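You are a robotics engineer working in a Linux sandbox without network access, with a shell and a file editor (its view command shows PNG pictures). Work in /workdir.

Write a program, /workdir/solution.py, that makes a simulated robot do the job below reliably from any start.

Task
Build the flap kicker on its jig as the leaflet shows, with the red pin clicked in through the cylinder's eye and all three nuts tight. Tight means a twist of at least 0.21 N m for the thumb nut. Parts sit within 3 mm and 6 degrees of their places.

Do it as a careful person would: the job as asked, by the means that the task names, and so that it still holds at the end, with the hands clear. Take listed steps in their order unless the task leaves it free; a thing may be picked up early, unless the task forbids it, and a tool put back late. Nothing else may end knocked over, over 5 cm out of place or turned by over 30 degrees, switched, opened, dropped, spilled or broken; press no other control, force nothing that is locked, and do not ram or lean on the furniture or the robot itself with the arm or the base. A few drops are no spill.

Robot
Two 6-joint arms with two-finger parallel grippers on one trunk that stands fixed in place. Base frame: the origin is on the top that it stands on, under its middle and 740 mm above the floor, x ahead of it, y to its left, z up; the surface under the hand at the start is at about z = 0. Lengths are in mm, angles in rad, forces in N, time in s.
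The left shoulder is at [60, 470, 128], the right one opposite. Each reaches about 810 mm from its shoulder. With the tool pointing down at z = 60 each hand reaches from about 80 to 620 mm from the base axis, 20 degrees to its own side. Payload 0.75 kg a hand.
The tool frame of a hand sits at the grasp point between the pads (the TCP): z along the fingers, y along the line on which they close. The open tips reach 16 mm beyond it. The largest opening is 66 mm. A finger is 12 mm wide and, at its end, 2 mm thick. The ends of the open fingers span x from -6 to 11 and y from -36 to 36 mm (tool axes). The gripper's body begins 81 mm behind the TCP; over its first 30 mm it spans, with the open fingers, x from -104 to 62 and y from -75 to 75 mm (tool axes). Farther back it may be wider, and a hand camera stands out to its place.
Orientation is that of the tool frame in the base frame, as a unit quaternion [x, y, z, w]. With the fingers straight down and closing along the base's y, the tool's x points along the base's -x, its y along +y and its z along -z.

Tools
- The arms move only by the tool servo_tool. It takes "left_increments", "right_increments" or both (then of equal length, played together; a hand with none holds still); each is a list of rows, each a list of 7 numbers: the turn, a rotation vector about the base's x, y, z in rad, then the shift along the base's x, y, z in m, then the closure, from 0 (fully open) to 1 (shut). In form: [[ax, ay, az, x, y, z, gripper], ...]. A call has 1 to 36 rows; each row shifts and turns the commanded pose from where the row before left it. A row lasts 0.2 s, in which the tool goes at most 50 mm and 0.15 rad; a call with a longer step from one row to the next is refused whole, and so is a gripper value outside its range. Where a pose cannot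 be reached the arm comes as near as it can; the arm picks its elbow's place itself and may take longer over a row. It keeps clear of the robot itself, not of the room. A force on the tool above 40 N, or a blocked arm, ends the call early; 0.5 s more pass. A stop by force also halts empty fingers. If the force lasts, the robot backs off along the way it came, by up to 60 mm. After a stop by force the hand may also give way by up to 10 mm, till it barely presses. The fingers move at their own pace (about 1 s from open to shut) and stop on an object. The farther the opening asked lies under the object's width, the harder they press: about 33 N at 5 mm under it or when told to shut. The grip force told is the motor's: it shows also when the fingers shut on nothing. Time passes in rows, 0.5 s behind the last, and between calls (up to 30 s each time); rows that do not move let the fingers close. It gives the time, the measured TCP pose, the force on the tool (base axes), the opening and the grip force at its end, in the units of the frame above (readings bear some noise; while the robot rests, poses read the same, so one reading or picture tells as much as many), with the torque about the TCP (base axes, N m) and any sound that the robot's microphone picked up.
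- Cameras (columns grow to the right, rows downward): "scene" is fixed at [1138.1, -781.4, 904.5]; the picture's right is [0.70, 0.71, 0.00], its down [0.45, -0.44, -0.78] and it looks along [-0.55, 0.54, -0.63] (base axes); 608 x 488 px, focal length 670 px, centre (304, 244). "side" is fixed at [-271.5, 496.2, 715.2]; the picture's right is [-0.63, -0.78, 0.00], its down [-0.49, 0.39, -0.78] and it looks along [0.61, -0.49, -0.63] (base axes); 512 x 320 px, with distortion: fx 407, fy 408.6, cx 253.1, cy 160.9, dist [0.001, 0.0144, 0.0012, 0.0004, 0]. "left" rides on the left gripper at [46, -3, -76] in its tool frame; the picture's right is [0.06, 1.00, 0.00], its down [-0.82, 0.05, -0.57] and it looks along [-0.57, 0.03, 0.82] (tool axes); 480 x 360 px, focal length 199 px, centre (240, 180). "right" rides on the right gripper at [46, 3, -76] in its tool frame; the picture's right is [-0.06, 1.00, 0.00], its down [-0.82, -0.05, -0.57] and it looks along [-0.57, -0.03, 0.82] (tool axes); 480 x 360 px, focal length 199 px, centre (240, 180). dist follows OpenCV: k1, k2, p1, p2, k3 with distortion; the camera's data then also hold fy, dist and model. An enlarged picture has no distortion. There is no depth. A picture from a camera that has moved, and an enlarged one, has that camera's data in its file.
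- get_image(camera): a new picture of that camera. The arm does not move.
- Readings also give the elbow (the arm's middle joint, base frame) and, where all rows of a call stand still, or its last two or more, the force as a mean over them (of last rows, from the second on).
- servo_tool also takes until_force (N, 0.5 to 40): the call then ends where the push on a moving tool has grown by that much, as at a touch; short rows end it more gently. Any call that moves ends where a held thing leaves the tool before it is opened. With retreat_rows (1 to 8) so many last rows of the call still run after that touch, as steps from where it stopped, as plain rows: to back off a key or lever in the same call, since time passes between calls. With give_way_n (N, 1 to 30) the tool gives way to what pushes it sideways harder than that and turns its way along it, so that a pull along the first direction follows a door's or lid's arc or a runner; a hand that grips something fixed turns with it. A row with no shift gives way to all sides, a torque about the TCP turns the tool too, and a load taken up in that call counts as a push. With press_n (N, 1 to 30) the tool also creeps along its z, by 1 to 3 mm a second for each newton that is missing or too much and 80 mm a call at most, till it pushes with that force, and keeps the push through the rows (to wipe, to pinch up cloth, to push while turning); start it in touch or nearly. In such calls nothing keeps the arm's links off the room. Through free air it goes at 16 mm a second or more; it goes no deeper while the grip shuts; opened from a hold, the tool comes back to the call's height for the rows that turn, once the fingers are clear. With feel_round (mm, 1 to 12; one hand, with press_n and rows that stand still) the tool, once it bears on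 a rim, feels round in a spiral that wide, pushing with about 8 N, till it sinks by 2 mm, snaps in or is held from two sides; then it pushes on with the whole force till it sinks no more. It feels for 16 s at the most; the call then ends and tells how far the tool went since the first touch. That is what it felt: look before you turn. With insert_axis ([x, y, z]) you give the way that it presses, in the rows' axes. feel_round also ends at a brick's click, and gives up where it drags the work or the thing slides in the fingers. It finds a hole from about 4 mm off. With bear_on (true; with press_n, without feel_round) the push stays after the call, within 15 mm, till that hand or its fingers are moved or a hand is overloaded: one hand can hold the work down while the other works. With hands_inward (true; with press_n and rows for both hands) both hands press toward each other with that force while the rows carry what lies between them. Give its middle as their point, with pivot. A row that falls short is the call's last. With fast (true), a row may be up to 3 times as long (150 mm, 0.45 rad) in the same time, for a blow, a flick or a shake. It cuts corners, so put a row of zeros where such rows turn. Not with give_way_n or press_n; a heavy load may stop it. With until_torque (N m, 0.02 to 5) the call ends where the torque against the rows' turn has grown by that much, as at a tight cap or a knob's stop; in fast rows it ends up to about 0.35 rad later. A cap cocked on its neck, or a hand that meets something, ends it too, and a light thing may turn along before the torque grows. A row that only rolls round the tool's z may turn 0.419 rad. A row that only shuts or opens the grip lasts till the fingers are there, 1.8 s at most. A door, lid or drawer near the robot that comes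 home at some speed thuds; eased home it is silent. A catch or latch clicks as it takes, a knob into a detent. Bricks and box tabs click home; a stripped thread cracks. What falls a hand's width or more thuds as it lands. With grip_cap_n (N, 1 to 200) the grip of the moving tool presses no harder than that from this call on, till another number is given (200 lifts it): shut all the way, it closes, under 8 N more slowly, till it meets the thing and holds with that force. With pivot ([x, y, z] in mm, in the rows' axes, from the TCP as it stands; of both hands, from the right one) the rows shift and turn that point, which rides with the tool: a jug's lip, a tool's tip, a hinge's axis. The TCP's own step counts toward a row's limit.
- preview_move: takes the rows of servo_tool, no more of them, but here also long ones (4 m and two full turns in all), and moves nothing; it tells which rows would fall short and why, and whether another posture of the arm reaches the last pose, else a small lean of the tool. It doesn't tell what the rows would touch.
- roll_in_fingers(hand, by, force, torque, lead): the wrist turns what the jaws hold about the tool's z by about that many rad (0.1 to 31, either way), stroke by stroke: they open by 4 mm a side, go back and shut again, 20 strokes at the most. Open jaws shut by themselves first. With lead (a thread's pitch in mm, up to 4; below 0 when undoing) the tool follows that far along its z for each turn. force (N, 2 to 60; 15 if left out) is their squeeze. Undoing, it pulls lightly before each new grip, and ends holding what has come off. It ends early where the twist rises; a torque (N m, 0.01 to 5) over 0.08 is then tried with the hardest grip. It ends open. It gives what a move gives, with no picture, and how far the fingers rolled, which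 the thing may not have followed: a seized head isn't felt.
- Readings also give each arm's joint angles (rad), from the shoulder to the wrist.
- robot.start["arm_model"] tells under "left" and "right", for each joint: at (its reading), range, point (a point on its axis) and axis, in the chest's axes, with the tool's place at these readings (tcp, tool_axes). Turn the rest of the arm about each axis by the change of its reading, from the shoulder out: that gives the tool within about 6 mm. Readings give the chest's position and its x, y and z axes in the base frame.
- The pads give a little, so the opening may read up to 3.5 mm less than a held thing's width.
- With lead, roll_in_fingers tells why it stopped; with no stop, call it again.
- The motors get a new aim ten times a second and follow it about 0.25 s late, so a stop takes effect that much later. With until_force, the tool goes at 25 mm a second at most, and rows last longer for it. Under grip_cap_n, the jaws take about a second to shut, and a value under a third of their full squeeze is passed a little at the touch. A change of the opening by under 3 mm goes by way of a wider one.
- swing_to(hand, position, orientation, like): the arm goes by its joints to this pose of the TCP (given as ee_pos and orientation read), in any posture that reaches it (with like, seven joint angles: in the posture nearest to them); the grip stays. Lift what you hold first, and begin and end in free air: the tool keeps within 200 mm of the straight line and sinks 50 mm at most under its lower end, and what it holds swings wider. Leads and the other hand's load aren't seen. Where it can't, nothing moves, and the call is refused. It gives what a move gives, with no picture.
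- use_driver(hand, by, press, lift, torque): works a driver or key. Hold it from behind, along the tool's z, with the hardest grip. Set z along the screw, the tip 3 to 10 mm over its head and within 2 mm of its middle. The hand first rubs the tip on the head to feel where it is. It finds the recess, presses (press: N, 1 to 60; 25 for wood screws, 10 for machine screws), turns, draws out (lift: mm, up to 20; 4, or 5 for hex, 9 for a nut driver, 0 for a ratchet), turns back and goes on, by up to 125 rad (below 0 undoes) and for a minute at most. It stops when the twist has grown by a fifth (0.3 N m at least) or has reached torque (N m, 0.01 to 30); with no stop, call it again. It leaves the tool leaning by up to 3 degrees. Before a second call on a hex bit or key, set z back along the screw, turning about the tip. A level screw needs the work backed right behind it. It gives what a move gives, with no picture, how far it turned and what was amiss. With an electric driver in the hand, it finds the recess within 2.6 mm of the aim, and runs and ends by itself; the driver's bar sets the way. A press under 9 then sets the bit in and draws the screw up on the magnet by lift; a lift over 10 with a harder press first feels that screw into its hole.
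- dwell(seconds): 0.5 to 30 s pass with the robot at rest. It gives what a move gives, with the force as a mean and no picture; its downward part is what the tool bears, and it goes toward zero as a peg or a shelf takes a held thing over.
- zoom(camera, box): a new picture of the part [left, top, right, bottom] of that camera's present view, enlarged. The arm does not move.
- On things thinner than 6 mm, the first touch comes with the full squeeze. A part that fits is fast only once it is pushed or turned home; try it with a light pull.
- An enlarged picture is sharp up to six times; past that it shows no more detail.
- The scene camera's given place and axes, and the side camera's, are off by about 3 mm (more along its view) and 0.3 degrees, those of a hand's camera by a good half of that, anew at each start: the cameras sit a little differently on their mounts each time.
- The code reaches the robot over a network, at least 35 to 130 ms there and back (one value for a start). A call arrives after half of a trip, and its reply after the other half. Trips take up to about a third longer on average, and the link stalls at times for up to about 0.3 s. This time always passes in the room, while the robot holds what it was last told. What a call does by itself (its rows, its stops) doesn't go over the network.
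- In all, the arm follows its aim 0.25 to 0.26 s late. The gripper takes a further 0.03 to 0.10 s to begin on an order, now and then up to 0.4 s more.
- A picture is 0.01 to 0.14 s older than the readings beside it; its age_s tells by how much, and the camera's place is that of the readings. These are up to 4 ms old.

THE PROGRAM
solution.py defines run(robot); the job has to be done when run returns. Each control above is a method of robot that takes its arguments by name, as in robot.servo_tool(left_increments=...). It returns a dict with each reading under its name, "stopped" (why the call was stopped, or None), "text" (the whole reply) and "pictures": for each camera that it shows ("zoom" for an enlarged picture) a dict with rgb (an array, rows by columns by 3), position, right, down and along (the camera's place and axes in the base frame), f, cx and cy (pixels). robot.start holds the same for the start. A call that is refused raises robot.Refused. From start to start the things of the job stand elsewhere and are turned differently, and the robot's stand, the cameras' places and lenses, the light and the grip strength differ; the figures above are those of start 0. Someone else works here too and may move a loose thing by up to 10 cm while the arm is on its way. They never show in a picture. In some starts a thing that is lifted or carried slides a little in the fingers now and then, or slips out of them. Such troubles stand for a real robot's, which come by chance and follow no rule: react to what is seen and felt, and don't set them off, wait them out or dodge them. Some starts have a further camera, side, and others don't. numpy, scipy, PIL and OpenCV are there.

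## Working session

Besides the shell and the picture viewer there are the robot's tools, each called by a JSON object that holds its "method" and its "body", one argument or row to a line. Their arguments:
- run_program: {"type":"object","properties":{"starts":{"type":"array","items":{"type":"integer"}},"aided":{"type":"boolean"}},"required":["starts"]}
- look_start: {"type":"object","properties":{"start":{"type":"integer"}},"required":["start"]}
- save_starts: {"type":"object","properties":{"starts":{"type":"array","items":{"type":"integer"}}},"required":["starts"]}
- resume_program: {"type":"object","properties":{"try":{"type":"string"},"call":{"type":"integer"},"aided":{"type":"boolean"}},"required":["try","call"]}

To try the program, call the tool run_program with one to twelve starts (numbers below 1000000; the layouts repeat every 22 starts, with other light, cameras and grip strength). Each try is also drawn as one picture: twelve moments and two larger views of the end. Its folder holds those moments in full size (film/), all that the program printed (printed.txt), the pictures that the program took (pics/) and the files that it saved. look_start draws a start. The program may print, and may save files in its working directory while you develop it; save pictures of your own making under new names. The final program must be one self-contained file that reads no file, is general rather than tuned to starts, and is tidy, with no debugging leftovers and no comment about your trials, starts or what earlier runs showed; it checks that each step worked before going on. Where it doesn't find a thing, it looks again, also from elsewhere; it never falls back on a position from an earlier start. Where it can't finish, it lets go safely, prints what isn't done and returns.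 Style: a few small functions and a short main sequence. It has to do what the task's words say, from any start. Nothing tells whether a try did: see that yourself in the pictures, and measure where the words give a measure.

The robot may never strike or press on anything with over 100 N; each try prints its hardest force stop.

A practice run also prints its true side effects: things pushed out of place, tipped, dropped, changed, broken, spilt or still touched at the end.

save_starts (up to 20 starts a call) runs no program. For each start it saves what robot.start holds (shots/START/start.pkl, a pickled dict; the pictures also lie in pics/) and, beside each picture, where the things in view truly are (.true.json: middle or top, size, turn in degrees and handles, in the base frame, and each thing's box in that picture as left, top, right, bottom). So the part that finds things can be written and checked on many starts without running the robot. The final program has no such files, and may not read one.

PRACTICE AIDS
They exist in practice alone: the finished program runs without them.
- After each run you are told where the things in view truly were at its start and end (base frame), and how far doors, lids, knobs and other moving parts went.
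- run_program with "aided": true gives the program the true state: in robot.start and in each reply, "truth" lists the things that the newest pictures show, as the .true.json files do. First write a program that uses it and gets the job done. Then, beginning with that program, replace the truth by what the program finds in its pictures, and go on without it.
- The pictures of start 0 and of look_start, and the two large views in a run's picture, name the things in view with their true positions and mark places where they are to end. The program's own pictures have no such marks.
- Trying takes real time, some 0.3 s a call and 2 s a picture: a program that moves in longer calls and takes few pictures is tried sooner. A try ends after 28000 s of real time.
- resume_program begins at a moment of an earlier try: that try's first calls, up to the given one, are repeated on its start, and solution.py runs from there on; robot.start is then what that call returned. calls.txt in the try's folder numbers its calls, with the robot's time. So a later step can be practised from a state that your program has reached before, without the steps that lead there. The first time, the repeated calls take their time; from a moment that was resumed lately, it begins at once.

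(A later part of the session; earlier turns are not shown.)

```bash
cd /workdir; cat src/10_geometry.py src/20_shapes.py
```

```text
"""Builds the flap kicker on its jig with two arms and their hand cameras.

Lengths are in mm, angles in rad. Poses are 4 x 4 matrices in the jig's frame: its origin lies on
the table under the knee of the lower plate, x points away from the robot and z up.
"""
import functools
import itertools
from collections import namedtuple
from contextlib import suppress

import cv2
import numpy as np
from numpy.linalg import inv, norm
from scipy.optimize import least_squares
from scipy.spatial import ConvexHull
from scipy.spatial.distance import cdist
from scipy.spatial.transform import Rotation

X, Y, Z = range(3)
DEGREE = np.pi / 180


class Trouble(Exception):
    """A step has not worked."""


# ---------------------------------------------------------------- geometry

def shift(x=0, y=0, z=0):
    T = np.eye(4)
    T[:3, 3] = x, y, z
    return T


def turn(axis, angle):
    """A turn about one axis, or a stack of them for an array of angles."""
    T = np.tile(np.eye(4), np.shape(angle) + (1, 1))
    i, j = (axis + 1) % 3, (axis + 2) % 3
    T[..., i, i] = T[..., j, j] = np.cos(angle)
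    T[..., j, i], T[..., i, j] = np.sin(angle), -np.sin(angle)
    return T


def above(T, *heights):
    return [shift(z=height) @ T for height in heights]


def to_vector(T):
    return np.r_[Rotation.from_matrix(T[:3, :3]).as_rotvec(), T[:3, 3]]


def to_pose(vector):
    T = shift(*vector[3:])
    T[:3, :3] = Rotation.from_rotvec(vector[:3]).as_matrix()
    return T


def carry(T, points):
    """The points moved by a pose, or by each of a stack of poses."""
    moved = np.atleast_2d(points) @ np.swapaxes(T[..., :3, :3], -1, -2) + T[..., None, :3, 3]
    return moved[..., 0, :] if np.ndim(points) == 1 else moved


def circle(radius, count=16):
    angles = (np.arange(count) + 0.5) * 2 * np.pi / count
    return radius * np.c_[np.cos(angles), np.sin(angles)]


def rectangle(x0, x1, y0, y1, chamfer=0):
    c = chamfer
    if not c:
        return np.array([(x0, y0), (x1, y0), (x1, y1), (x0, y1)], float)
    return np.array([(x0 + c, y0), (x1 - c, y0), (x1, y0 + c), (x1, y1 - c),
                     (x1 - c, y1), (x0 + c, y1), (x0, y1 - c), (x0, y0 + c)], float)


def at_height(xy, z):
    return np.c_[xy, np.full(len(xy), z)]


def segment(a, b, pitch):
    """Points along a line, each followed by the line's direction."""
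    a, b = np.array(a, float), np.array(b, float)
    count = max(2, int(norm(b - a) / pitch))
    share = (np.arange(count)[:, None] + 0.5) / count
    return np.c_[a + share * (b - a), np.tile((b - a) / norm(b - a), (count, 1))]


class Shape:
    """A rigid thing: its sharp edges, its round sides, its convex solids and its coloured spots."""

    def __init__(self, pitch=1.5):
        self.pitch, self.edges, self.spots = pitch, np.zeros((0, 6)), np.zeros((0, 3))
        self.barrels, self.solids, self.planes, self.colours = [], [], [], []

    def line(self, a, b):
        self.edges = np.r_[self.edges, segment(a, b, self.pitch)]

    def outline(self, corners, z, frame=shift()):
        corners = carry(frame, at_height(corners, z))
        for a, b in zip(corners, np.roll(corners, -1, 0)):
            self.line(a, b)

    def rim(self, radius, z, frame=shift()):
        unit = circle(1, max(12, int(2 * np.pi * radius / self.pitch)))
        tangents = at_height(unit[:, ::-1] * [-1, 1], 0) @ frame[:3, :3].T
        self.edges = np.r_[self.edges, np.c_[carry(frame, at_height(radius * unit, z)), tangents]]

    def hull(self, points):
        self.solids.append(np.array(points, float))
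        self.planes.append(np.unique(ConvexHull(points).equations.round(6), axis=0))

    def prism(self, corners, z0, z1, frame=shift()):
        self.hull(carry(frame, np.r_[at_height(corners, z0), at_height(corners, z1)]))

    def barrel(self, radius, z0, z1, frame=shift()):
        self.barrels.append((radius, z0, z1, frame))
        self.prism(circle(radius), z0, z1, frame)

    def paint(self, colour, xy, z, frame=shift()):
        self.spots = np.r_[self.spots, carry(frame, at_height(xy, z))]
        self.colours += [colour] * len(xy)

    def include(self, other, T):
        self.edges = np.r_[self.edges, np.c_[carry(T, other.edges[:, :3]), other.edges[:, 3:] @ T[:3, :3].T]]
        self.barrels += [(*size, T @ frame) for *size, frame in other.barrels]
        for solid in other.solids:
            self.hull(carry(T, solid))

    def contains(self, points, margin):
        return np.any([(points @ planes[:, :3].T + planes[:, 3]).max(1) < margin for planes in self.planes], 0)

    def hides(self, points, eye, margin=-0.4):
        """Which of the points the solids hide from the eye."""
        hidden = np.zeros(len(points), bool)
        for planes in self.planes:
            gap = points @ planes[:, :3].T + planes[:, 3] - margin
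            slope = (eye - points) @ planes[:, :3].T + 1e-9
            enters = np.where(slope < 0, -gap / slope, 0).max(1)
            hidden |= enters < np.where(slope > 0, -gap / slope, 1).min(1)
        return hidden

    def seen_from(self, eye):
        """The edges and outlines that show from the eye."""
        edges = [self.edges]
        for radius, z0, z1, frame in self.barrels:
            x, y, _ = carry(inv(frame), eye)
            spread = np.arccos(radius / max(radius, np.hypot(x, y)))
            for side in turn(Z, np.arctan2(y, x) + np.array([spread, -spread])):
                edges.append(segment(*carry(frame @ side, [(radius, 0, z0), (radius, 0, z1)]), self.pitch))
        edges = np.vstack(edges)
        return edges[~self.hides(edges[:, :3], eye)]

    def corners(self):
        return np.vstack(self.solids)


# ---------------------------------------------------------------- the things of the job

LEFT_LEG = [(28, 0), (82, 138), (76, 150), (50, 150), (36, 138), (-28, 0)]
RIGHT_LEG = [(-28, 0), (26, -138), (40, -150), (66, -150), (72, -138), (28, 0)]
BIG_HOLE, PIN_HOLE, POST = shift(52, 122), shift(12.7, 30.1), shift(147.7, -40.5)
STUDS = [shift(32.3, 76.1), shift(10, -28), shift(45.3, -126)]
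DOWELS = [shift(23, -63.9), shift(31.5, -87.9)]
RAM_AXIS = PIN_HOLE @ turn(Z, np.arctan2(*(POST - PIN_HOLE)[[Y, X], 3]))
LOWER_TOP, UPPER_TOP, STUD_TOP = 30, 64, 79.2


def add_plate(shape, z):
    for height in (z, z + 8):
        shape.outline(LEFT_LEG + RIGHT_LEG[1:-1], height)
    for leg in (LEFT_LEG, RIGHT_LEG):
        shape.prism(leg, z, z + 8)
    along = np.linspace(-135, 135, 28)
    for across in (-14, 14):
        shape.paint("blue", np.c_[across + abs(along) * np.where(along > 0, 0.43, 0.355), along], z + 8)
    shape.pitch = 2
    shape.rim(10.5, z + 8, BIG_HOLE)
    shape.rim(4.5, z + 8, PIN_HOLE)


def jig_shape():
    shape = Shape(4)
    base = rectangle(-25, 175, -170, 170, 12)
    shape.outline(base, 12)
    shape.prism(base, 0, 12)
    add_plate(shape, LOWER_TOP - 8)
    pegs = [(stud, 4, STUD_TOP) for stud in STUDS] + [(dowel, 3, 45.7) for dowel in DOWELS] + [(POST, 4, 52)]
    for frame, radius, top in pegs:
        shape.barrel(radius, 12, top - 1, frame)
        shape.rim(radius - 1, top, frame)
    shape.barrel(6, LOWER_TOP, 55, STUDS[2])
    for x, y in rectangle(-10.5, 160.5, -155, 155):
        shape.prism(circle(4.8, 8), 12, 17, shift(x, y))
    shape.prism(rectangle(59, 73, -15, 15), 12, 29, RAM_AXIS)
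    shape.prism(rectangle(116, 132, -13, 13), 12, 29, RAM_AXIS)
    for side in (1, -1):
        shape.prism(rectangle(59, 73, 15 * side, 21 * side), 12, 38, RAM_AXIS)
    return shape


def plate_shape():
    shape = Shape(4)
    add_plate(shape, 0)
    for stud in STUDS:
        shape.rim(4.5, 8, stud)
    return shape


def tube_shape(radius, bore, height, colour):
    shape = Shape()
    shape.barrel(radius, 0, height)
    for z in (0.2, height - 0.2):
        shape.rim(0.97 * radius, z)
        shape.rim(bore + 0.35, z)
    for z in (0, height):
        shape.paint(colour, circle((radius + bore) / 2), z)
    for z in (0.25 * height, 0.75 * height):
        shape.paint(colour, circle(radius), z)
    return shape


def bush_shape():
    shape = Shape()
    shape.barrel(17, 7, 33)
    shape.barrel(10, 1.6, 38.4)
    shape.prism(circle(8.6), 0, 40)
    for side in (1, -1):
        for radius, z in ((17, 13), (10, 18.4), (8.6, 20), (5.9, 20)):
            shape.rim(radius, 20 + side * z)
        shape.paint("gold", circle(14), 20 + side * 13)
        shape.paint("gold", circle(17), 20 + side * 7)
    return shape


def nut_shape():
    shape = Shape()
    shape.barrel(8.9, 0.5, 5)
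    shape.barrel(14.4, 6, 16)
    shape.prism(circle(13), 5, 17)
    shape.prism(circle(8.4), 0, 5)
    for radius, z in ((13.05, 17), (4.6, 16.7), (13.05, 5), (8.6, 0.2), (4.6, 0.3)):
        shape.rim(radius, z)
    for radius, z in ((9, 17), (14.4, 11), (11, 5)):
        shape.paint("grey", circle(radius), z)
    return shape


def finger_shape():
    """The origin lies between the two holes; the blade points along -y."""
    shape = Shape()
    block = rectangle(-21.7, 21.7, -8.76, 8.76, 2.9)
    blade = np.array([(-3.87, -8.76), (-3.87, -39.1), (-8.65, -50.9), (-19.5, -60.1),
                      (-15.75, -65.5), (-2, -55.5), (3.87, -39.3), (3.87, -8.76)])
    shape.prism(block, 0, 25)
    for k in range(3):
        shape.prism(blade[[k, k + 1, 6 - k, 7 - k]], 0, 25)
    for z in (0, 25):
        shape.outline(block, z)
        for a, b in zip(blade, blade[1:]):
            shape.line([*a, z], [*b, z])
        for x in (-12.7, 12.7):
            shape.rim(3.6, z, shift(x))
        shape.paint("grey", np.c_[np.zeros(8), np.linspace(4, -36, 8)], z)
    for x, y in (*block, *blade[3:5]):
        shape.line((x, y, 0), (x, y, 25))
    for x in (-3.87, 3.87):
        shape.paint("grey", np.c_[np.full(4, x), np.linspace(-14, -36, 4)], 12.5)
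    shape.paint("grey", np.c_[np.linspace(-15, 15, 4), np.full(4, -8.76)], 12.5)
    return shape


def cylinder_shape():
    """The origin lies under the rod's eye; the rear eye lies along +x."""
    shape = Shape(2)
    for eye in (shift(), shift(152.5)):
        shape.barrel(11, 8, 20, eye)
        for radius, z in ((11, 20), (5, 19.6), (11, 8)):
            shape.rim(radius, z, eye)
    for block in (shift(64), shift(129)):
        shape.prism(rectangle(-8, 8, -14, 14), 0, 28, block)
        shape.outline(rectangle(-7.8, 7.8, -13.7, 13.7), 27.7, block)
        shape.outline(rectangle(-7.8, 7.8, -13.7, 13.7), 0.3, block)
        for x, y in rectangle(-7.8, 7.8, -13.7, 13.7):
            shape.line(*carry(block, [(x, y, 0), (x, y, 28)]))
        shape.barrel(5, 28, 34.5, block)
        shape.rim(4.9, 34.5, block)
        shape.paint("blue", circle(2, 8), 35, block)
        shape.paint("blue", circle(5, 8), 32, block)
        shape.paint("dark", rectangle(-4, 4, -10, 10), 28, block)
        shape.paint("dark", rectangle(-4, 4, -14, 14), 14, block)
    lengthwise = shift(z=14) @ turn(Y, np.pi / 2)
    shape.barrel(13, 72, 121, lengthwise)
    shape.barrel(4, 20, 56, lengthwise)
    return shape


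def pin_shape():
    """The origin lies under the head; the shaft points along -z."""
    shape = Shape()
    shape.barrel(9, 0.5, 15)
    shape.rim(8.7, 0)
    shape.rim(8.4, 15.8)
    shape.barrel(4, -39, 0)
    shape.rim(2.2, -45.8)
    shape.prism(circle(2.2), -46, -39)
    for z in (4, 8, 12):
        shape.paint("red", circle(9), z)
    shape.paint("red", circle(5), 16)
    return shape


def block_shape():
    shape = Shape(2)
    top = rectangle(-24.5, 24.5, -24.5, 24.5, 4)
    shape.outline(top, 34)
    shape.rim(4.7, 34)
    shape.prism(top, 0, 34)
    shape.paint("gold", circle(18), 34)
    return shape


def rest_shape():
    """The plywood rest, in the frame of the plate that lies on it."""
    shape = Shape()
    shape.prism(rectangle(-21, 81, -97, 97), -18, -9)
    for side in (1, -1):
        shape.prism(rectangle(-21, 81, 82 * side, 97 * side), -18, 0)
    return shape


def leaflet_shape():
    """The origin lies in the middle of the board's foot."""
    shape = Shape(3)
    shape.line((0, -210, 0), (0, 210, 0))
    for y in (-210, 210):
        shape.line((0, y, 0), (15, y, 30))
    shape.hull([(x, y, z) for x, z in ((1, 0), (195, 0), (140, 268), (133, 268)) for y in (-225, 225)])
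    return shape


def robot_shape():
    """The mast and the feet of the arms, in the robot's frame."""
    shape = Shape()
    shape.prism(circle(52), 0, 80)
    shape.prism(circle(28), 0, 900)
    for side in (1, -1):
        foot = shift(SHOULDER[X], side * SHOULDER[Y])
        shape.prism(circle(108), 0, 25, foot)
        shape.prism(circle(70), 0, 150, foot)
        shape.prism(rectangle(-210, -60, -55, 55), 0, 70, foot)
    return shape


def unseen_shape():
    """Room left for what has not been seen yet: low parts anywhere, the leaflet behind the jig."""
    shape = Shape()
    shape.prism(rectangle(-400, 700, -900, 900), 0, 90)
    shape.prism(rectangle(260, 700, -900, 900), 0, 270)
    return shape
```

```bash
cd /workdir; cat src/30_arm.py src/40_vision.py
```

```text
# ---------------------------------------------------------------- arms

SHOULDER, UPPER_ARM, FOREARM, WRIST = (60, 470, 127.9), (59.55, 0, 300), 300, 199.7
LOWEST = np.array([-2.4, -1.2, 0.65, -1.9, 0.3, -2.95])
HIGHEST = np.array([2.4, 1.18, 2.75, 1.9, 2.12, 2.95])
FRICTION = np.array([4, 12, 5, 1.5, 1.2, 5]) / 1000  # how far each joint trails its motor's aim
FULL_OPENING = 66
DOWN = turn(Y, np.pi)
PAD = np.array([3, 0, 11])  # the middle of the fingertips' pads, in the tool's frame


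def links(q, side):
    """The frames of the elbow, the wrist and the tool at these joint angles."""
    q = np.moveaxis(q, -1, 0)
    shoulder = shift(*np.multiply(SHOULDER, (1, side, 1))) @ turn(Z, -side * q[0]) @ turn(Y, q[1])
    elbow = shoulder @ shift(*UPPER_ARM) @ turn(Y, q[2])
    wrist = elbow @ shift(z=FOREARM) @ turn(Z, -side * q[3]) @ turn(Y, q[4])
    return elbow, wrist, wrist @ shift(z=WRIST) @ turn(Z, -side * q[5])


def joints_for(T, side):
    """The joint angles for tool poses. Out of reach, the elbow is stretched past its limit."""
    x, y, z = np.moveaxis(T[..., :3, 3] - WRIST * T[..., :3, 2] - np.multiply(SHOULDER, (1, side, 1)), -1, 0)
    upper, crook = norm(UPPER_ARM), np.arctan2(UPPER_ARM[X], UPPER_ARM[Z])
    bend = np.arccos(np.clip((x * x + y * y + z * z - upper ** 2 - FOREARM ** 2) / (2 * upper * FOREARM), -1, 0.98))
    waist = np.arctan2(y, x)
    rise = np.arctan2(np.hypot(x, y), z) - np.arctan2(FOREARM * np.sin(bend), upper + FOREARM * np.cos(bend))
    M = turn(Y, -rise - bend) @ turn(Z, -waist) @ T
    return np.stack([-side * waist, rise - crook, bend + crook, -side * np.arctan2(M[..., 1, 2], M[..., 0, 2]),
                     np.arccos(np.clip(M[..., 2, 2], -1, 1)), -side * np.arctan2(M[..., 2, 1], -M[..., 2, 0])], -1)


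def finger_corners(opening, side):
    """The lower and the upper solid of one gripper finger, in the tool's frame."""
    tip = at_height(rectangle(-1.65, 8.4, 0.3, 1.6), 16.4)
    middle = at_height(rectangle(-18, 18, 4.6, 21), -28)
    root = at_height(rectangle(-28, 26, 6, 36), -48)
    top = at_height(rectangle(-28, 26, 6, 40), -80)
    place = lambda *rings: (np.vstack(rings) + (0, opening / 2, 0)) * (1, side, 1)
    return place(tip, middle), place(middle, root, top)


def gripper_shape(opening):
    """The fingers, with the edges that the hand's own camera sees against the table."""
    shape = Shape(1.5)
    for side in (1, -1):
        for solid in finger_corners(opening, side):
            shape.hull(solid)
        a, b, c, d, e = (np.array([(8.37, 0.3, 16.39), (-1.65, 0.3, 16.39), (-17.75, 4.69, -30),
                                   (8.37, 1.62, 16.39), (16.6, 19.85, -25)]) + (0, opening / 2, 0)) * (1, side, 1)
        for line in ((a, b), (b, c), (d, e)):
            shape.line(*line)
    return shape


def sag(q):
    """How far ahead of each joint its motor has to aim to bear the arm's weight."""
    elbow, wrist, tool = (T[X, 3] for T in links(q * (0, 1, 1, 1, 1, 1), 1))
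    hand, forearm = tool - wrist, wrist - elbow + 0.3 * (tool - wrist)
    return -np.array([0, 53 * (elbow - SHOULDER[X]) + 32 * forearm, 34 * forearm, 0, 40 * hand, 0]) / 1e6


class Arm:
    """One arm: what it has learned about its own errors, where it is, and how it moves.

    A motor's aim is the wanted angle, plus the sag, a learned bias, and the friction in the joint's heading.
    """

    def __init__(self, robot, name):
        self.robot, self.name, self.side = robot, name, 1 if name == "left" else -1
        self.base, self.offsets, self.bias = shift(-250), np.zeros(6), np.zeros(6)
        self.sounds, self.shunned = "", []
        self.read(robot.start)
        self.mount = self.first_mount = inv(self.tool()) @ self.base @ camera_place(robot.start["pictures"][name])
        self.closure, self.parked, self.took = 0.0, False, None
        self.aim, self.heading, self.wanted = self.slack(self.q), np.zeros(6), self.q
        self.reset(self.q)

    def read(self, reply):
        tool = links(np.delete(reply[self.name + "_joint angles"], 2), self.side)[-1]
        tool[:3, 3] = reply[self.name + "_ee_pos"]
        self.q, self.opening = joints_for(tool, self.side), reply[self.name + "_gripper_width"]
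        self.reply = reply
        self.sounds += reply.get("heard", "")

    def tool(self, q=None):
        return self.base @ links((self.q if q is None else q) + self.offsets, self.side)[-1]

    def joints(self, tool):
        return joints_for(inv(self.base) @ tool, self.side) - self.offsets

    def slack(self, q):
        """The aim at which the motors just bear the arm's weight in this posture."""
        return q + sag(q) + self.bias

    def reset(self, q):
        """In free air: sets the motors' aim outright, so that it is known again."""
        tool = links(q + sag(q), self.side)[-1]
        try:
            self.read(self.robot.swing_to(hand=self.name, position=tool[:3, 3].tolist(), like=np.insert(q, 2, 0).tolist(),
                                          orientation=Rotation.from_matrix(tool[:3, :3]).as_quat().tolist()))
        except self.robot.Refused:
            return
        self.aim, self.heading, self.wanted = q + sag(q), np.zeros(6), self.q

    def send(self, aims, **options):
        """Leads the motors' aim through these joint angles."""
        self.parked = False
        for first in range(0, len(aims), 36):
            poses = links(np.vstack([self.aim, aims[first:first + 36]]), self.side)[-1]
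            rows = [[*to_vector(b @ inv(a))[:3], *(b - a)[:3, 3] / 1000, self.closure] for a, b in zip(poses, poses[1:])]
            reply = self.robot.servo_tool(**{self.name + "_increments": np.array(rows).tolist()}, **options)
            self.read(reply)
            self.aim = aims[first:first + 36][-1]
            if reply["stopped"] or "out of reach" in reply["text"]:
                self.aim, self.heading, self.wanted = self.slack(self.q), np.zeros(6), self.q
                raise Trouble(f"the {self.name} arm was stopped: {reply['stopped'] or 'out of reach'}")

    def follow(self, path, learn=0.0, **options):
        """Passes through joint angles, and takes this share of the miss at the end into the bias."""
        aims, last = [], self.q
        for q in path:
            moved = abs(q - last) > 0.0018
            self.heading, last = np.where(moved, np.sign(q - last), self.heading), np.where(moved, q, last)
            aims.append(self.slack(q) + self.heading * FRICTION)
        self.wanted = path[-1]
        self.send(aims, **options)
        self.bias = np.clip(self.bias + learn * (self.wanted - self.q), -0.03, 0.03)

    def go(self, *vias):
        """Moves along straight lines in joint space, easing in and out."""
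        knots = np.vstack([self.q, *vias])
        dense = np.vstack([np.linspace(a, b, 20) for a, b in zip(knots, knots[1:])])
        tools = self.tool(dense)
        effort = np.maximum(norm(np.diff(tools[:, :3, 3], axis=0), axis=1) / 34,
                            norm(np.diff(tools[:, :3, :3], axis=0), axis=(1, 2)) / 0.16)
        done = np.r_[0, np.cumsum(effort + 1e-9)]
        pace = np.ones(int(done[-1]) + 4)
        pace[:2], pace[-2:] = (0.3, 0.7), (0.5, 0.2)
        self.follow(np.stack([np.interp(np.cumsum(pace) / pace.sum() * done[-1], done, q) for q in dense.T], 1), 0.4)

    def glide(self, tool, step=3, learn=0.0, **options):
        """Moves along a straight line to a pose close by, so many mm in each row."""
        start = self.tool(self.wanted)
        way = to_vector(inv(start) @ tool)
        rows = int(max(norm(way[3:]) / step, norm(way[:3]) / 0.04)) + 1
        self.follow([self.joints(start @ to_pose(way * (k + 1) / rows)) for k in range(rows)], learn, **options)

    def approach(self, tools):
        """In free air: passes through poses on one line, and learns from each how far it trails."""
        for k, tool in enumerate(tools):
            self.glide(tool, 3 if k else 8, learn=max(0.4, 0.75 - 0.2 * k))

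    def wiggle(self):
        """Circles with the wrist, whose joints have the least friction."""
        angles = np.arange(18)[:, None] * np.pi / 3
        waves = np.cos(angles * (0, 0, 0, 1, 1, 0.6) + (0, 0, 0, 0, np.pi / 2, 0)) * (0, 0, 0, 1, 1, 1.2)
        self.send([*(self.aim + np.linspace(0.007, 0.018, 18)[:, None] * waves), self.aim])

    def miss(self, tool):
        """How far the fingertips are from where this pose has them."""
        return carry(self.tool(), PAD) - carry(tool, PAD)

    def rise(self, height):
        self.go(np.clip(self.joints(shift(z=height) @ self.tool()), LOWEST - 0.1, HIGHEST + 0.05))

    def grip(self, opening, move=True):
        """Sets the fingers' opening, now or along with the next move."""
        self.closure = float(np.clip(1 - opening / FULL_OPENING, 0, 1))
        if move:
            self.send([self.aim] * 3)


# ---------------------------------------------------------------- vision

VIEW_SIZE = np.array([480, 360])


def camera_place(shot):
    T = shift(*shot["position"])
    T[:3, :3] = Rotation.from_matrix(np.transpose([shot["right"], shot["down"], shot["along"]])).as_matrix()
    return T


def sample(image, pixels):
    pixels = np.clip(pixels - 0.5, -9, 9999).astype(np.float32)
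    return cv2.remap(image, pixels[..., 0], pixels[..., 1], cv2.INTER_LINEAR, borderMode=cv2.BORDER_REPLICATE)


class Picture:
    """A picture from a hand camera, with the camera's place and what may block its view."""

    def __init__(self, arm, shot):
        self.arm, self.q, self.gripper = arm, arm.q, gripper_shape(arm.opening)
        self.f, self.centre = shot["f"], np.array([shot["cx"], shot["cy"]])
        self.size = np.array(shot["rgb"].shape[1::-1])
        self.rgb = cv2.GaussianBlur(shot["rgb"].astype(np.float32), (0, 0), 0.7)
        self.tone = 16 * np.sqrt(self.rgb)

    @property
    def tool(self):
        return self.arm.tool(self.q)

    @property
    def place(self):
        return self.tool @ self.arm.mount

    def project(self, points):
        """The pixels and depths of points."""
        seen = carry(inv(self.place), points)
        return self.centre + self.f * seen[..., :2] / np.maximum(seen[..., 2:], 1), seen[..., 2]

    def shows(self, points, blockers):
        pixels, depth = self.project(points)
        shown = np.all((pixels > 3) & (pixels < self.size - 3), -1) & (depth > 20)
        for shape, T in blockers:
            back = inv(T)
            shown[shown] = ~shape.hides(carry(back, points[shown]), carry(back, self.place[:3, 3]), 0.5)
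        return shown


def snap(arm, points=None, margin=0.0):
    """A picture from the hand's camera, enlarged to these points and a margin around them."""
    if points is None:
        return Picture(arm, arm.robot.get_image(camera=arm.name)["pictures"][arm.name])
    lens = arm.robot.start["pictures"][arm.name]
    seen = carry(inv(arm.tool() @ arm.mount), points)
    scale = lens["f"] / np.maximum(seen[:, 2:], 20)
    pixels = seen[:, :2] * scale + (lens["cx"], lens["cy"])
    low, high = (np.clip(p, 0, VIEW_SIZE) for p in ((pixels - margin * scale).min(0), (pixels + margin * scale).max(0)))
    size = np.ceil(np.clip(((high - low) / VIEW_SIZE).max(), 1 / 6, 0.99) * 120) * VIEW_SIZE / 120
    corner = np.clip((low + high - size) / 2, 0, VIEW_SIZE - size).round()
    box = [int(v) for v in (*corner, *corner + size)]
    return Picture(arm, arm.robot.zoom(camera=arm.name, box=box)["pictures"]["zoom"])


def find_edges(picture, pixels, normals, reach):
    """How far along each normal the clearest edge within reach lies, and how strong it is."""
    steps = np.arange(-np.ceil(reach) - 1, np.ceil(reach) + 1.1, 0.5)
    lines = pixels[:, None] + steps[:, None] * normals[:, None]
    along = (normals[:, ::-1] * [1, -1])[:, None]
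    profile = sum(sample(picture.tone, lines + k * along) for k in (-1.2, 0, 1.2)) / 3
    slope = norm(profile[:, 2:] - profile[:, :-2], axis=-1) / np.sqrt(3)
    a, b, c, steps = slope[:, :-2], slope[:, 1:-1], slope[:, 2:], steps[2:-2]
    peaks = b * ((b >= a) & (b > c))
    best = np.argmax(np.sqrt(peaks) * np.exp(-0.5 * (steps / reach) ** 2), 1)
    a, b, c, peaks = (v[np.arange(len(pixels)), best] for v in (a, b, c, peaks))
    return steps[best] + 0.25 * np.clip((a - c) / np.minimum(a - 2 * b + c, -1e-6), -2, 2), peaks


def fit(shape, T, picture, spread, reaches, blockers=(), about=None):
    """Moves a shape until its edges lie on those in the picture.

    spread tells how far the pose may be off (three turns and three shifts, in the frame about);
    reaches are the distances at which edges are sought, round by round.
    Gives the pose, the share of the edges that were found, and the information gained.
    """
    about = T if about is None else about
    start, total, prior = T, np.zeros(6), np.diag(1 / np.square(spread))
    edges = shape.seen_from(carry(inv(T), picture.place[:3, 3]))
    edges = edges[picture.shows(carry(T, edges[:, :3]), blockers)]
    if len(edges) < 12:
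        return T, 0.0, 0 * prior
    for reach in reaches:
        points = carry(T, edges[:, :3])
        pixels, depth = picture.project(points)
        tangents = picture.project(points + 0.1 * edges[:, 3:] @ T[:3, :3].T)[0] - pixels
        normals = tangents[:, ::-1] * [1, -1] / (norm(tangents, axis=1, keepdims=True) + 1e-9)
        reach = max(1.8, reach * picture.f / np.median(depth))
        gaps, strength = find_edges(picture, pixels, normals, reach)
        pull = np.c_[normals * picture.f, -np.sum(normals * (pixels - picture.centre), 1)] / depth[:, None]
        pull = pull @ picture.place[:3, :3].T @ about[:3, :3]
        J = np.c_[np.cross(carry(inv(about), points), pull), pull]
        trust, step = np.clip(strength / 2 - 0.35, 0, 1), np.zeros(6)
        for _ in range(6):
            miss = (gaps - J @ step) / (reach / 2.5)
            weight = trust / (1 + miss ** 2) ** 2 / reach ** 2
            information = J.T @ (weight[:, None] * J)
            step = np.linalg.solve(information + prior, J.T @ (weight * gaps) - prior @ total)
        total += step
        T = about @ to_pose(total) @ inv(about) @ start
    crowd = np.sum(cdist(pixels, pixels) < 3 * picture.f / np.median(depth), 1)
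    return T, np.average(trust * (abs(miss) < 1.8), weights=1 / crowd), information


COLOURS = {
    "blue": lambda r, g, b: b > 1.7 * r + 0.1,
    "red": lambda r, g, b: r > 1.9 * g + 0.1,
    "gold": lambda r, g, b: (r > 1.5 * b + 0.05) & (r < 1.9 * g),
    "dark": lambda r, g, b: r + g + b < 1.7,
    "grey": lambda r, g, b: (r + g + b > 1.7) & (r < 1.3 * b) & (b < 1.3 * r),
}


def free_view(picture):
    """Weights for the pixels that fade out toward the picture's border and the gripper's fingers."""
    free = np.pad(np.ones(picture.size[::-1] - 2, np.uint8), 1)
    for solid in picture.gripper.solids:
        pixels = picture.project(carry(picture.tool, solid))[0]
        cv2.fillConvexPoly(free, cv2.convexHull(np.clip(pixels, -3e4, 3e4).astype(np.int32)), 0)
    return np.clip((cv2.distanceTransform(free, cv2.DIST_L2, 3) - 4) / 25, 0, 1)


class TopView:
    """Pictures merged into views from straight above, one for each height that is asked for."""
    DIRECTIONS = 12

    def __init__(self, pictures, low, high, cell=1.5):
        self.cell, self.layers = cell, {}
        self.pictures = [(picture, free_view(picture)) for picture in pictures]
        self.xy = np.stack(np.meshgrid(*(np.arange(a, b, cell) for a, b in zip(low, high)), indexing="ij"), -1)

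    def layer(self, z):
        """For this height: in percent, where edges of each direction run and where each colour shows."""
        if z not in self.layers:
            sums = np.zeros(self.xy.shape[:2] + (6,), np.float32)
            for picture, free in self.pictures:
                self.merge(picture, free, z, sums)
            cos, sin, *colour, seen = np.moveaxis(sums / (sums[..., 5:] + 1e-4), -1, 0)
            layer = {name: test(*colour) & (seen > 0.5) for name, test in COLOURS.items()}
            for k, angle in enumerate(np.arange(self.DIRECTIONS) * 2 * np.pi / self.DIRECTIONS):
                layer[k] = cos * np.cos(angle) + sin * np.sin(angle)
            self.layers[z] = {name: (100 * field).astype(np.int8) for name, field in layer.items()}
        return self.layers[z]

    def merge(self, picture, free, z, sums):
        coarse = self.xy[::8, ::8]
        cells = 8 * np.argwhere(sample(free, picture.project(np.insert(coarse, 2, z, -1))[0]) > 0)
        if not len(cells):
            return
        window = tuple(slice(max(0, a - 8), b + 8) for a, b in zip(cells.min(0), cells.max(0)))
        points = np.insert(self.xy[window], 2, z, -1)
        pixels, depth = picture.project(points)
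        rays = picture.place[:3, 3] - points
        weight = sample(free, pixels) * (depth > 20) * (rays[..., Z] / norm(rays, axis=-1)) ** 6
        tone = sample(picture.tone, pixels)
        dx, dy = cv2.Sobel(tone, -1, 0, 1) / 8, cv2.Sobel(tone, -1, 1, 0) / 8
        xx, yy, xy = ((a * b) @ np.full(3, 1 / 3, np.float32) for a, b in ((dx, dx), (dy, dy), (dx, dy)))
        edges = np.dstack([yy - xx, -2 * xy]) / (xx + yy + 6)[..., None]
        colour = (tone / np.percentile(picture.tone[::4, ::4], 65, axis=(0, 1))) ** 2
        sums[window] += np.dstack([edges, colour, np.ones(weight.shape)]) * weight[..., None]

    def agreement(self, names, points):
        """For each place of the view, the mean of these layers at these points around it."""
        total = np.zeros(self.xy.shape[:2], np.int16)
        h, w = total.shape
        for name, (i, j), z in zip(names, (points[:, :2] / self.cell).round().astype(int), points[:, Z]):
            total[max(0, -i):h - max(0, i), max(0, -j):w - max(0, j)] += \
                self.layer(3 * round(z / 3))[name][max(0, i):h - max(0, -i), max(0, j):w - max(0, -j)]
        return total / np.float32(100 * max(1, len(points)))

    def matches(self, shape, rest, yaws, allowed):
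        """For each of the yaws: the best score and the pose of a shape that rests so."""
        edges, up = shape.seen_from(carry(inv(rest), (0, 0, 1e4))), rest[Z, :3]
        edges = edges[~shape.hides(edges[:, :3] + 6.5 * up, 1e4 * up, 0.7) & (abs(edges[:, 3:] @ up) < 0.8)]
        edges = edges[np.argsort(-edges[:, :3] @ up, kind="stable")]
        edges = edges[np.unique((carry(rest, edges[:, :3])[:, :2] / self.cell).round(), True, axis=0)[1]]
        edges = edges[::len(edges) // 200 + 1]
        shown = ~shape.hides(shape.spots + 1.5 * up, 1e4 * up, 0.5)
        colours, spots = np.array(shape.colours)[shown], shape.spots[shown]
        for T in turn(Z, np.array(yaws) * DEGREE) @ rest:
            x, y, _ = (edges[:, 3:] @ T[:3, :3].T).T
            directions = (np.arctan2(y, x) / np.pi * self.DIRECTIONS).round().astype(int) % self.DIRECTIONS
            score = self.agreement(directions, carry(T, edges[:, :3])) + 0.5 * self.agreement(colours, carry(T, spots))
            cell = np.unravel_index(np.where(allowed, score, -1).argmax(), score.shape)
            yield score[cell], shift(*self.xy[cell]) @ T

    def search(self, *what):
        return max(self.matches(*what), key=lambda match: match[0])
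```

```bash
cd /workdir; cat src/50_plan.py src/60_calib.py src/65_parts.py
```

```text
# ---------------------------------------------------------------- keeping clear

def skin(solid, pitch):
    """Points on the surface of a solid that is given as two rings of corners, one above the other."""
    low, high = np.split(np.array(solid, float), 2)
    rings = np.linspace(low, high, int(norm(high - low, axis=1).max() / pitch) + 2)
    return np.vstack([np.linspace(a, b, int(norm(b - a) / pitch) + 2)[1:]
                      for ring in rings for a, b in zip(ring, np.roll(ring, -1, 0))])


def box_skin(x0, x1, y, z0, z1, pitch=14):
    """Points on the sides and the front end of a box."""
    corners, front = rectangle(x0, x1, -y, y), np.mgrid[x0:x1:pitch, -y:y:pitch].reshape(2, -1).T
    return np.r_[skin(np.r_[at_height(corners, z0), at_height(corners, z1)], pitch), at_height(front, z1)]


HAND_BODY = np.vstack([box_skin(-28, 28, 82, -105, -68), box_skin(28, 68, 28, -100, -66),
                       box_skin(-118, -28, 33, -140, -88), box_skin(-42, 42, 52, -230, -120, 40)])
ELBOW_TO_WRIST = box_skin(-40, 40, 40, 0, FOREARM, 50)
DICE = np.random.default_rng(0)


@functools.lru_cache
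def hand_points(*openings):
    points = [HAND_BODY]
    for opening, side in itertools.product(openings, (1, -1)):
        lower, upper = finger_corners(opening, side)
        points += [skin(lower, 7), skin(upper[:8], 10)]
    return np.vstack(points)


class Room:
    """Height maps of what stands on the table, grown by margins, and what it costs to be within each."""
    MARGINS, COSTS, CELL, HALF = (2, 4, 8, 14, 24), (1000, 4, 1.5, 0.6, 0.2), 2, 1000

    def __init__(self, placed):
        count = 2 * self.HALF // self.CELL
        height = np.full((count, count), -99, np.float32)
        for shape, T in placed:
            for solid, planes in zip(shape.solids, shape.planes):
                corners, planes = carry(T, solid), planes @ inv(T)
                (i0, j0), (i1, j1) = self.cells(corners.min(0)), self.cells(corners.max(0)) + 1
                xy = np.moveaxis(np.mgrid[i0:i1, j0:j1], 0, -1) * self.CELL - self.HALF
                up = planes[:, Z] + 1e-7
                z = -(xy @ planes[:, :2].T + planes[:, 3]) / up
                top, bottom = z[..., up > 0].min(-1), z[..., up < 0].max(-1)
                height[i0:i1, j0:j1] = np.maximum(height[i0:i1, j0:j1], np.where(top > bottom, top, -99))
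        self.maps = np.array([cv2.dilate(height, cv2.getStructuringElement(cv2.MORPH_ELLIPSE, (m | 1, m | 1))) + m
                              for m in self.MARGINS]).reshape(len(self.MARGINS), -1)

    def cells(self, points):
        return ((np.clip(points[..., :2], -self.HALF, self.HALF - 4) + self.HALF) / self.CELL + 0.5).astype(int)

    def heights(self, xy):
        """How high things stand at these places."""
        return np.maximum(self.maps[1, self.cells(xy) @ (2 * self.HALF // self.CELL, 1)] - self.MARGINS[1], 0)

    def crowding(self, points):
        """What it costs to have these points where they are; there is one cost for each set of points."""
        cells, z = self.cells(points) @ (2 * self.HALF // self.CELL, 1), points[..., Z]
        near = (z < self.maps[:, cells]).any(-1)
        return np.tensordot(self.COSTS, near, 1) + 1000 * (z < 1).any(-1)


def strain(arm, tools, leeway=0.0):
    """How awkward the arm's postures are for these tool poses; 1000 or more where it cannot reach.

    The hand should keep off the arm's own foot, and away from postures in which something went wrong.
    """
    q, foot = arm.joints(tools), carry(arm.base, (SHOULDER[X], arm.side * SHOULDER[Y], 47))
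    slack = np.minimum(q - LOWEST, HIGHEST - q)
    cramp = (158, 158, 222) - norm(carry(tools, [(0, 36, -45), (0, -36, -45), (-12, 0, -177)]) - foot, axis=-1)
    shunning = sum(np.exp(-np.square((q - bad) / (0.3, 0.3, 0.3, 0.5, 0.4, 1)).sum(-1)) for bad in arm.shunned)
    return (np.exp(-np.maximum(slack, 0) / 0.15).sum(-1) + 0.12 * q[..., 5] ** 2 + 0.5 * q[..., 3] ** 2
            + 0.7 * np.maximum(cramp.max(-1), 0) + 4 * shunning + 1000 * (slack < -leeway).any(-1))


def rate(arm, tools, room, points):
    """The cost of each tool pose: its posture, and how close these points of the hand come to anything."""
    cost = strain(arm, tools)
    for part in np.array_split(np.flatnonzero(cost < 1000), len(tools) // 300 + 1):
        elbows = arm.base @ links(arm.joints(tools[part]), arm.side)[0]
        cost[part] += room.crowding(carry(tools[part], points)) + room.crowding(carry(elbows, ELBOW_TO_WRIST))
    return cost


def travel(arm, tool, room, load=np.zeros((0, 3))):
    """Takes the hand, and the points of its load, to a pose on the lowest route that is clear."""
    goal, points = arm.joints(tool), np.vstack([hand_points(max(arm.opening, (1 - arm.closure) * FULL_OPENING)), load])

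    def crowding(path):
        elbows, _, tools = (arm.base @ T for T in links(path + arm.offsets, arm.side))
        return room.crowding(carry(tools, points)) + room.crowding(carry(elbows, ELBOW_TO_WRIST))

    def route(height, detour=None):
        top = max(arm.tool()[Z, 3], tool[Z, 3]) + height
        vias = [arm.joints(shift(z=max(0, top - T[Z, 3])) @ T) for T in (arm.tool(), tool)]
        if detour is not None:
            vias.insert(1, np.mean(vias, 0) + detour)
        knots = [arm.q, *np.clip(vias, np.minimum(LOWEST, np.minimum(arm.q, goal)), HIGHEST), goal]
        path = np.vstack([np.linspace(a, b, int(abs(b - a).max() / 0.03) + 1) for a, b in zip(knots, knots[1:])])
        return crowding(path).sum() + 0.02 * len(path), knots[1:]

    heights = (-999, 0, 30, 60, 100, 150, 240)
    routes = [route(height) for height in heights]
    if min(cost for cost, _ in routes) > 1000:
        routes += [route(DICE.choice(heights), DICE.normal(0, (0.4, 0.3, 0.3, 0.3, 0.3, 0.8))) for _ in range(80)]
    arm.go(*min(routes, key=lambda pair: pair[0])[1])


def attitudes(headings, pitches, rolls=(0,)):
    """Tool attitudes: the fingers point down, tipped ahead by pitch and sideways by roll (degrees)."""
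    h, p, r = np.transpose(list(itertools.product(headings, pitches, rolls))) * DEGREE
    return turn(Z, h) @ turn(Y, -p) @ turn(X, r) @ DOWN


SIGHT_LINE = np.array([-0.22, 0, 0.975])  # in the tool's frame: the middle of the camera's free view


def viewpoint(arm, target, distance, room, extra=lambda tools: 0):
    """A good tool pose for looking at a point, from straight above if it can be had."""
    tools = attitudes(range(0, 360, 15), range(-30, 50, 10), range(-40, 41, 10))
    sight = tools[:, :3, :3] @ SIGHT_LINE
    tools[:, :3, 3] = target - distance * sight - tools[:, :3, :3] @ arm.mount[:3, 3]
    cost = strain(arm, tools) + 12 * (1 + sight[:, Z]) + 0.7 * abs(arm.joints(tools) - arm.q).max(1) + extra(tools)
    few = np.argsort(cost)[:200]
    cost = cost[few] + 3 * (rate(arm, tools[few], room, hand_points(arm.opening)) - strain(arm, tools[few]))
    if cost.min() >= 1000:
        raise Trouble(f"the {arm.name} hand cannot look at {np.round(target)}")
    return tools[few[cost.argmin()]]


# ---------------------------------------------------------------- calibration

JIG = jig_shape()
JIG_MIDDLE = np.array([55, 0, 30])
TILT, SLIDE = 0.003, 1.0  # how far a calibrated camera may be off


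def find_mount(arm):
    """Finds where the camera sits on the hand from where it sees the open fingers."""
    picture = Picture(arm, arm.robot.start["pictures"][arm.name])
    fingers = gripper_shape(arm.opening)
    fingers.planes = []
    T, found, _ = fit(fingers, arm.tool(), picture, [TILT] * 3 + [3] * 3, (6, 4, 2, 1, 0.5, 0.5), about=picture.place)
    if found > 0.6:
        arm.mount = arm.first_mount = inv(T) @ picture.place


def sight_jig(picture, span, turns):
    """Where the jig shows that the camera really stood, and how sure that is; None if it is not seen."""
    view = TopView([picture], (-span - 30, -span - 175), (span + 180, span + 175), 2 + span // 150)
    score, T = view.search(JIG, shift(), turns, norm(view.xy, axis=-1) < span)
    T, found, information = fit(JIG, T, picture, [0.05] * 3 + [15] * 3, (5, 4, 3, 2, 1.5, 1, 0.7, 0.7),
                                [(picture.gripper, picture.tool)], picture.place)
    if found < 0.45:
        return None
    doubt = inv(information + 1e-6 * np.eye(6)) + np.diag(np.square([0.0017] * 3 + [0.4] * 3))
    return picture.q, inv(T) @ picture.place, np.linalg.cholesky(inv(doubt)).T


def adjust(arm, sightings):
    """Fits the arm's base, its joints' offsets and its camera's mount to sightings of the jig."""
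    spread = np.array([0.002, 0.002, 1, 500, 500, 1] + [1e-4, 0.007, 0.007, 0.05, 0.05, 0.05] + [TILT] * 3 + [0.7] * 3)

    def misses(x):
        arm.base, arm.offsets, arm.mount = to_pose(x[:6]), x[6:12], arm.first_mount @ to_pose(x[12:])
        return np.concatenate([x / spread] + [weight @ to_vector(inv(arm.tool(q) @ arm.mount) @ place)
                                              for q, place, weight in sightings])

    guess = np.r_[to_vector(arm.base), arm.offsets, to_vector(inv(arm.first_mount) @ arm.mount)]
    result = least_squares(misses, guess, x_scale=np.minimum(spread, [0.02] * 3 + [9] * 3 + [1] * 12), loss="soft_l1", f_scale=2, max_nfev=25)
    return norm(misses(result.x)[18:].reshape(-1, 6), axis=1)


def unseen_room(arm):
    return Room([(unseen_shape(), shift()), (robot_shape(), arm.base)])


def calibrate(arm):
    """Looks at the jig from several postures to learn where it stands and how the arm errs."""
    room = unseen_room(arm)
    for aside in (0, 150, -150):
        travel(arm, viewpoint(arm, JIG_MIDDLE + (0, aside, 0), 450, room), room)
        first = sight_jig(snap(arm, JIG_MIDDLE + [(0, aside, 0)], 300), 250, range(-40, 41, 4))
        if first:
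            break
    else:
        raise Trouble("the jig is not to be seen")
    adjust(arm, [first])
    pictures, room = [], unseen_room(arm)
    for _ in range(9):
        def sameness(tools):
            seen = np.array([first[0]] + [picture.q for picture in pictures])
            return -5 * norm((arm.joints(tools)[:, None] - seen) * (3, 1.5, 1, 1, 0.5, 0.2), axis=-1).min(1)

        travel(arm, viewpoint(arm, JIG_MIDDLE, 330, room, sameness), room)
        pictures.append(snap(arm, JIG.corners(), 10))
        sightings = [s for s in (sight_jig(picture, 40, range(-6, 7, 2)) for picture in pictures) if s]
        misses = adjust(arm, sightings or [first])
        if np.sum(misses < 5) >= 4:
            return
    raise Trouble(f"the {arm.name} arm's views of the jig do not agree")


# ---------------------------------------------------------------- the parts

Grip = namedtuple("Grip", "tool width opening cost")  # tool is the hand's pose in the part's frame
STYLES = [(PAD, 14, 0), (PAD + (0, 0, 2.5), 8, 6)]  # pad, spare opening and cost: deep and wide, or shallow and narrow


def grips_on(middle, width, across=(0,), rolls=(0,), cost=0.0):
    """The fingers close on the point middle, along the part's y axis once that is turned by across and rolled."""
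    return [Grip(shift(*middle) @ turn(Z, heading * DEGREE) @ turn(X, roll * DEGREE) @ turn(Y, pitch * DEGREE)
                 @ DOWN @ shift(*-pad), width, min(FULL_OPENING, width + spare), cost + extra)
            for pad, spare, extra in STYLES for heading in across for roll in rolls for pitch in range(-180, 180, 5)]


def round_grips(diameter, height, length):
    """Grips on a round part: across it at this height, or from end to end."""
    return grips_on((0, 0, height), diameter) + grips_on((0, 0, length / 2), length, rolls=(90,), cost=12)[::6]


class Kind:
    """A kind of part: how it is recognised, how it may be gripped, and how it may rest.

    A rest is given by the direction in the part that points down; the first is the one it comes in.
    Stages are the rests in which a hand may set it down, the most useful first.
    Its twin is the pose, turned over, in which it looks much the same; if it flips, it is the same.
    """

    def __init__(self, name, shape, least_score, grips, rests, stages=(), twin=shift(), round=False, flips=False):
        self.name, self.shape, self.least_score, self.twin, self.round = name, shape, least_score, twin, round
        self.skin = np.vstack([skin(solid, 8) for solid in shape.solids])
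        self.middle = shape.spots.mean(0)
        self.radius = norm(self.skin - self.middle, axis=1).max()
        self.rests = [self.resting(down) for down in rests]
        self.stages = [self.resting(down) for down in dict.fromkeys((rests[0], *stages, *rests))]
        self.symmetries = turn(Z, np.arange(0, 360, 15 if round else 360) * DEGREE)
        if flips:
            self.symmetries = np.r_[self.symmetries, self.symmetries @ self.twin]
        self.grips = [grip for grip in grips if not shape.contains(carry(grip.tool, hand_points(grip.opening)), 2).any()]

    def resting(self, down):
        T = to_pose([*Rotation.align_vectors([(0, 0, -1)], [down])[0].as_rotvec(), 0, 0, 0])
        return shift(*-carry(T, self.middle)[:2], -carry(T, self.skin)[:, Z].min()) @ T

    def apart(self, a, b):
        """How far two poses of such a part are from being the same."""
        points = self.skin[::len(self.skin) // 20]
        return norm(carry(a @ self.symmetries, points) - carry(b, points), axis=-1).max(1).min()

    def yaws(self, rest):
        """The turns, in degrees, that can be told apart in this rest."""
        return [0] if self.round and abs(rest[Z, Z]) > 0.9 else range(0, 360, int(np.clip(320 / self.radius, 2, 12)))


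def turned_over(axis, height):
    return shift(z=height) @ turn(axis, np.pi)


UPRIGHT, LYING, LEANING, UPSIDE_DOWN = (0, 0, -1), (1, 0, 0), (0.66, 0, -0.75), (0, 0, 1)
PLATE = Kind("top plate", plate_shape(), 1.0, grips_on((0, 0, 4.5), 57, (90, 270)), [UPRIGHT])
CYLINDER = Kind("cylinder", cylinder_shape(), 0.92, grips_on((96, 0, 14), 26, (0, 180), (-70, -15, -8, 0, 8, 15, 70)),
                [UPRIGHT, (0, 1, 0), (0, -1, 0)], [(0, 0.5, -0.87), (0, -0.5, -0.87)], turned_over(X, 28))
BUSH = Kind("bush", bush_shape(), 0.95, round_grips(34, 22, 40),
            [UPRIGHT, LYING, LEANING], twin=turned_over(X, 40), round=True, flips=True)
FINGER = Kind("flap finger", finger_shape(), 1.05,
              grips_on((0, -24, 13), 7.7, (90, 270)) + grips_on((0, 0, 15), 43.4, (90, 270), cost=1)
              + grips_on((14.5, 0, 15), 17.5, (0, 180), cost=2) + grips_on((-14.5, 0, 15), 17.5, (0, 180), cost=2),
              [UPRIGHT, (0, 1, 0), (0.9, -0.43, 0), (-1, -0.04, 0), UPSIDE_DOWN], twin=turned_over(Y, 25))
PIN = Kind("pin", pin_shape(), 0.75, grips_on((0, 0, 10), 18) + grips_on((0, 0, -20), 8, cost=12),
           [(1, 0, -0.13)], round=True)
ROLLER = Kind("roller", tube_shape(18, 6.5, 25, "dark"), 1.0, round_grips(36, 13, 25),
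              [UPRIGHT, LYING], twin=turned_over(X, 25), round=True, flips=True)
NUT = Kind("nut", nut_shape(), 1.15, round_grips(29.4, 10.5, 17),
           [UPRIGHT, LYING, UPSIDE_DOWN, LEANING], twin=turned_over(X, 17), round=True)
SLEEVE = Kind("sleeve", tube_shape(9.5, 4.5, 26, "grey"), 1.05, round_grips(19, 14, 26),
              [UPRIGHT, LYING], twin=turned_over(X, 26), round=True, flips=True)
KINDS = [PLATE, CYLINDER, BUSH, FINGER, PIN, ROLLER, NUT, SLEEVE]
FINGER_PLACE = (DOWELS[0] + DOWELS[1]) / 2 @ turn(Z, np.arctan2(*(DOWELS[1] - DOWELS[0])[[Y, X], 3]))


class Part:
    """One part and where it is.

    It first touches at entry above its goal, slides down to its goal, and is fastened from there down to its home.
    """

    def __init__(self, kind, place, height, entry, travel=0):
        self.kind, self.entry, self.travel = kind, entry, travel
        self.home, self.goal = place @ shift(z=height), place @ shift(z=height + travel)
        self.pose, self.fitted, self.fastened = None, False, not travel
        self.last_seen, self.false_leads = None, []

    @property
    def done(self):
        return self.fitted and self.fastened


def leaflet_steps():
    """The parts in the leaflet's order."""
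    return [Part(BUSH, BIG_HOLE, 23, 7),
            *(Part(SLEEVE, stud, LOWER_TOP, STUD_TOP - LOWER_TOP) for stud in STUDS[:2]),
            Part(ROLLER, STUDS[2], LOWER_TOP, STUD_TOP - LOWER_TOP),
            Part(FINGER, FINGER_PLACE, LOWER_TOP, 15.7),
            Part(CYLINDER, RAM_AXIS, 29, 15),
            Part(PLATE, shift(), UPPER_TOP - 8, STUD_TOP - UPPER_TOP + 8),
            Part(PIN, PIN_HOLE, UPPER_TOP, 26, travel=20),
            *(Part(NUT, stud, UPPER_TOP, 7.7, travel=7.5) for stud in STUDS)]
```

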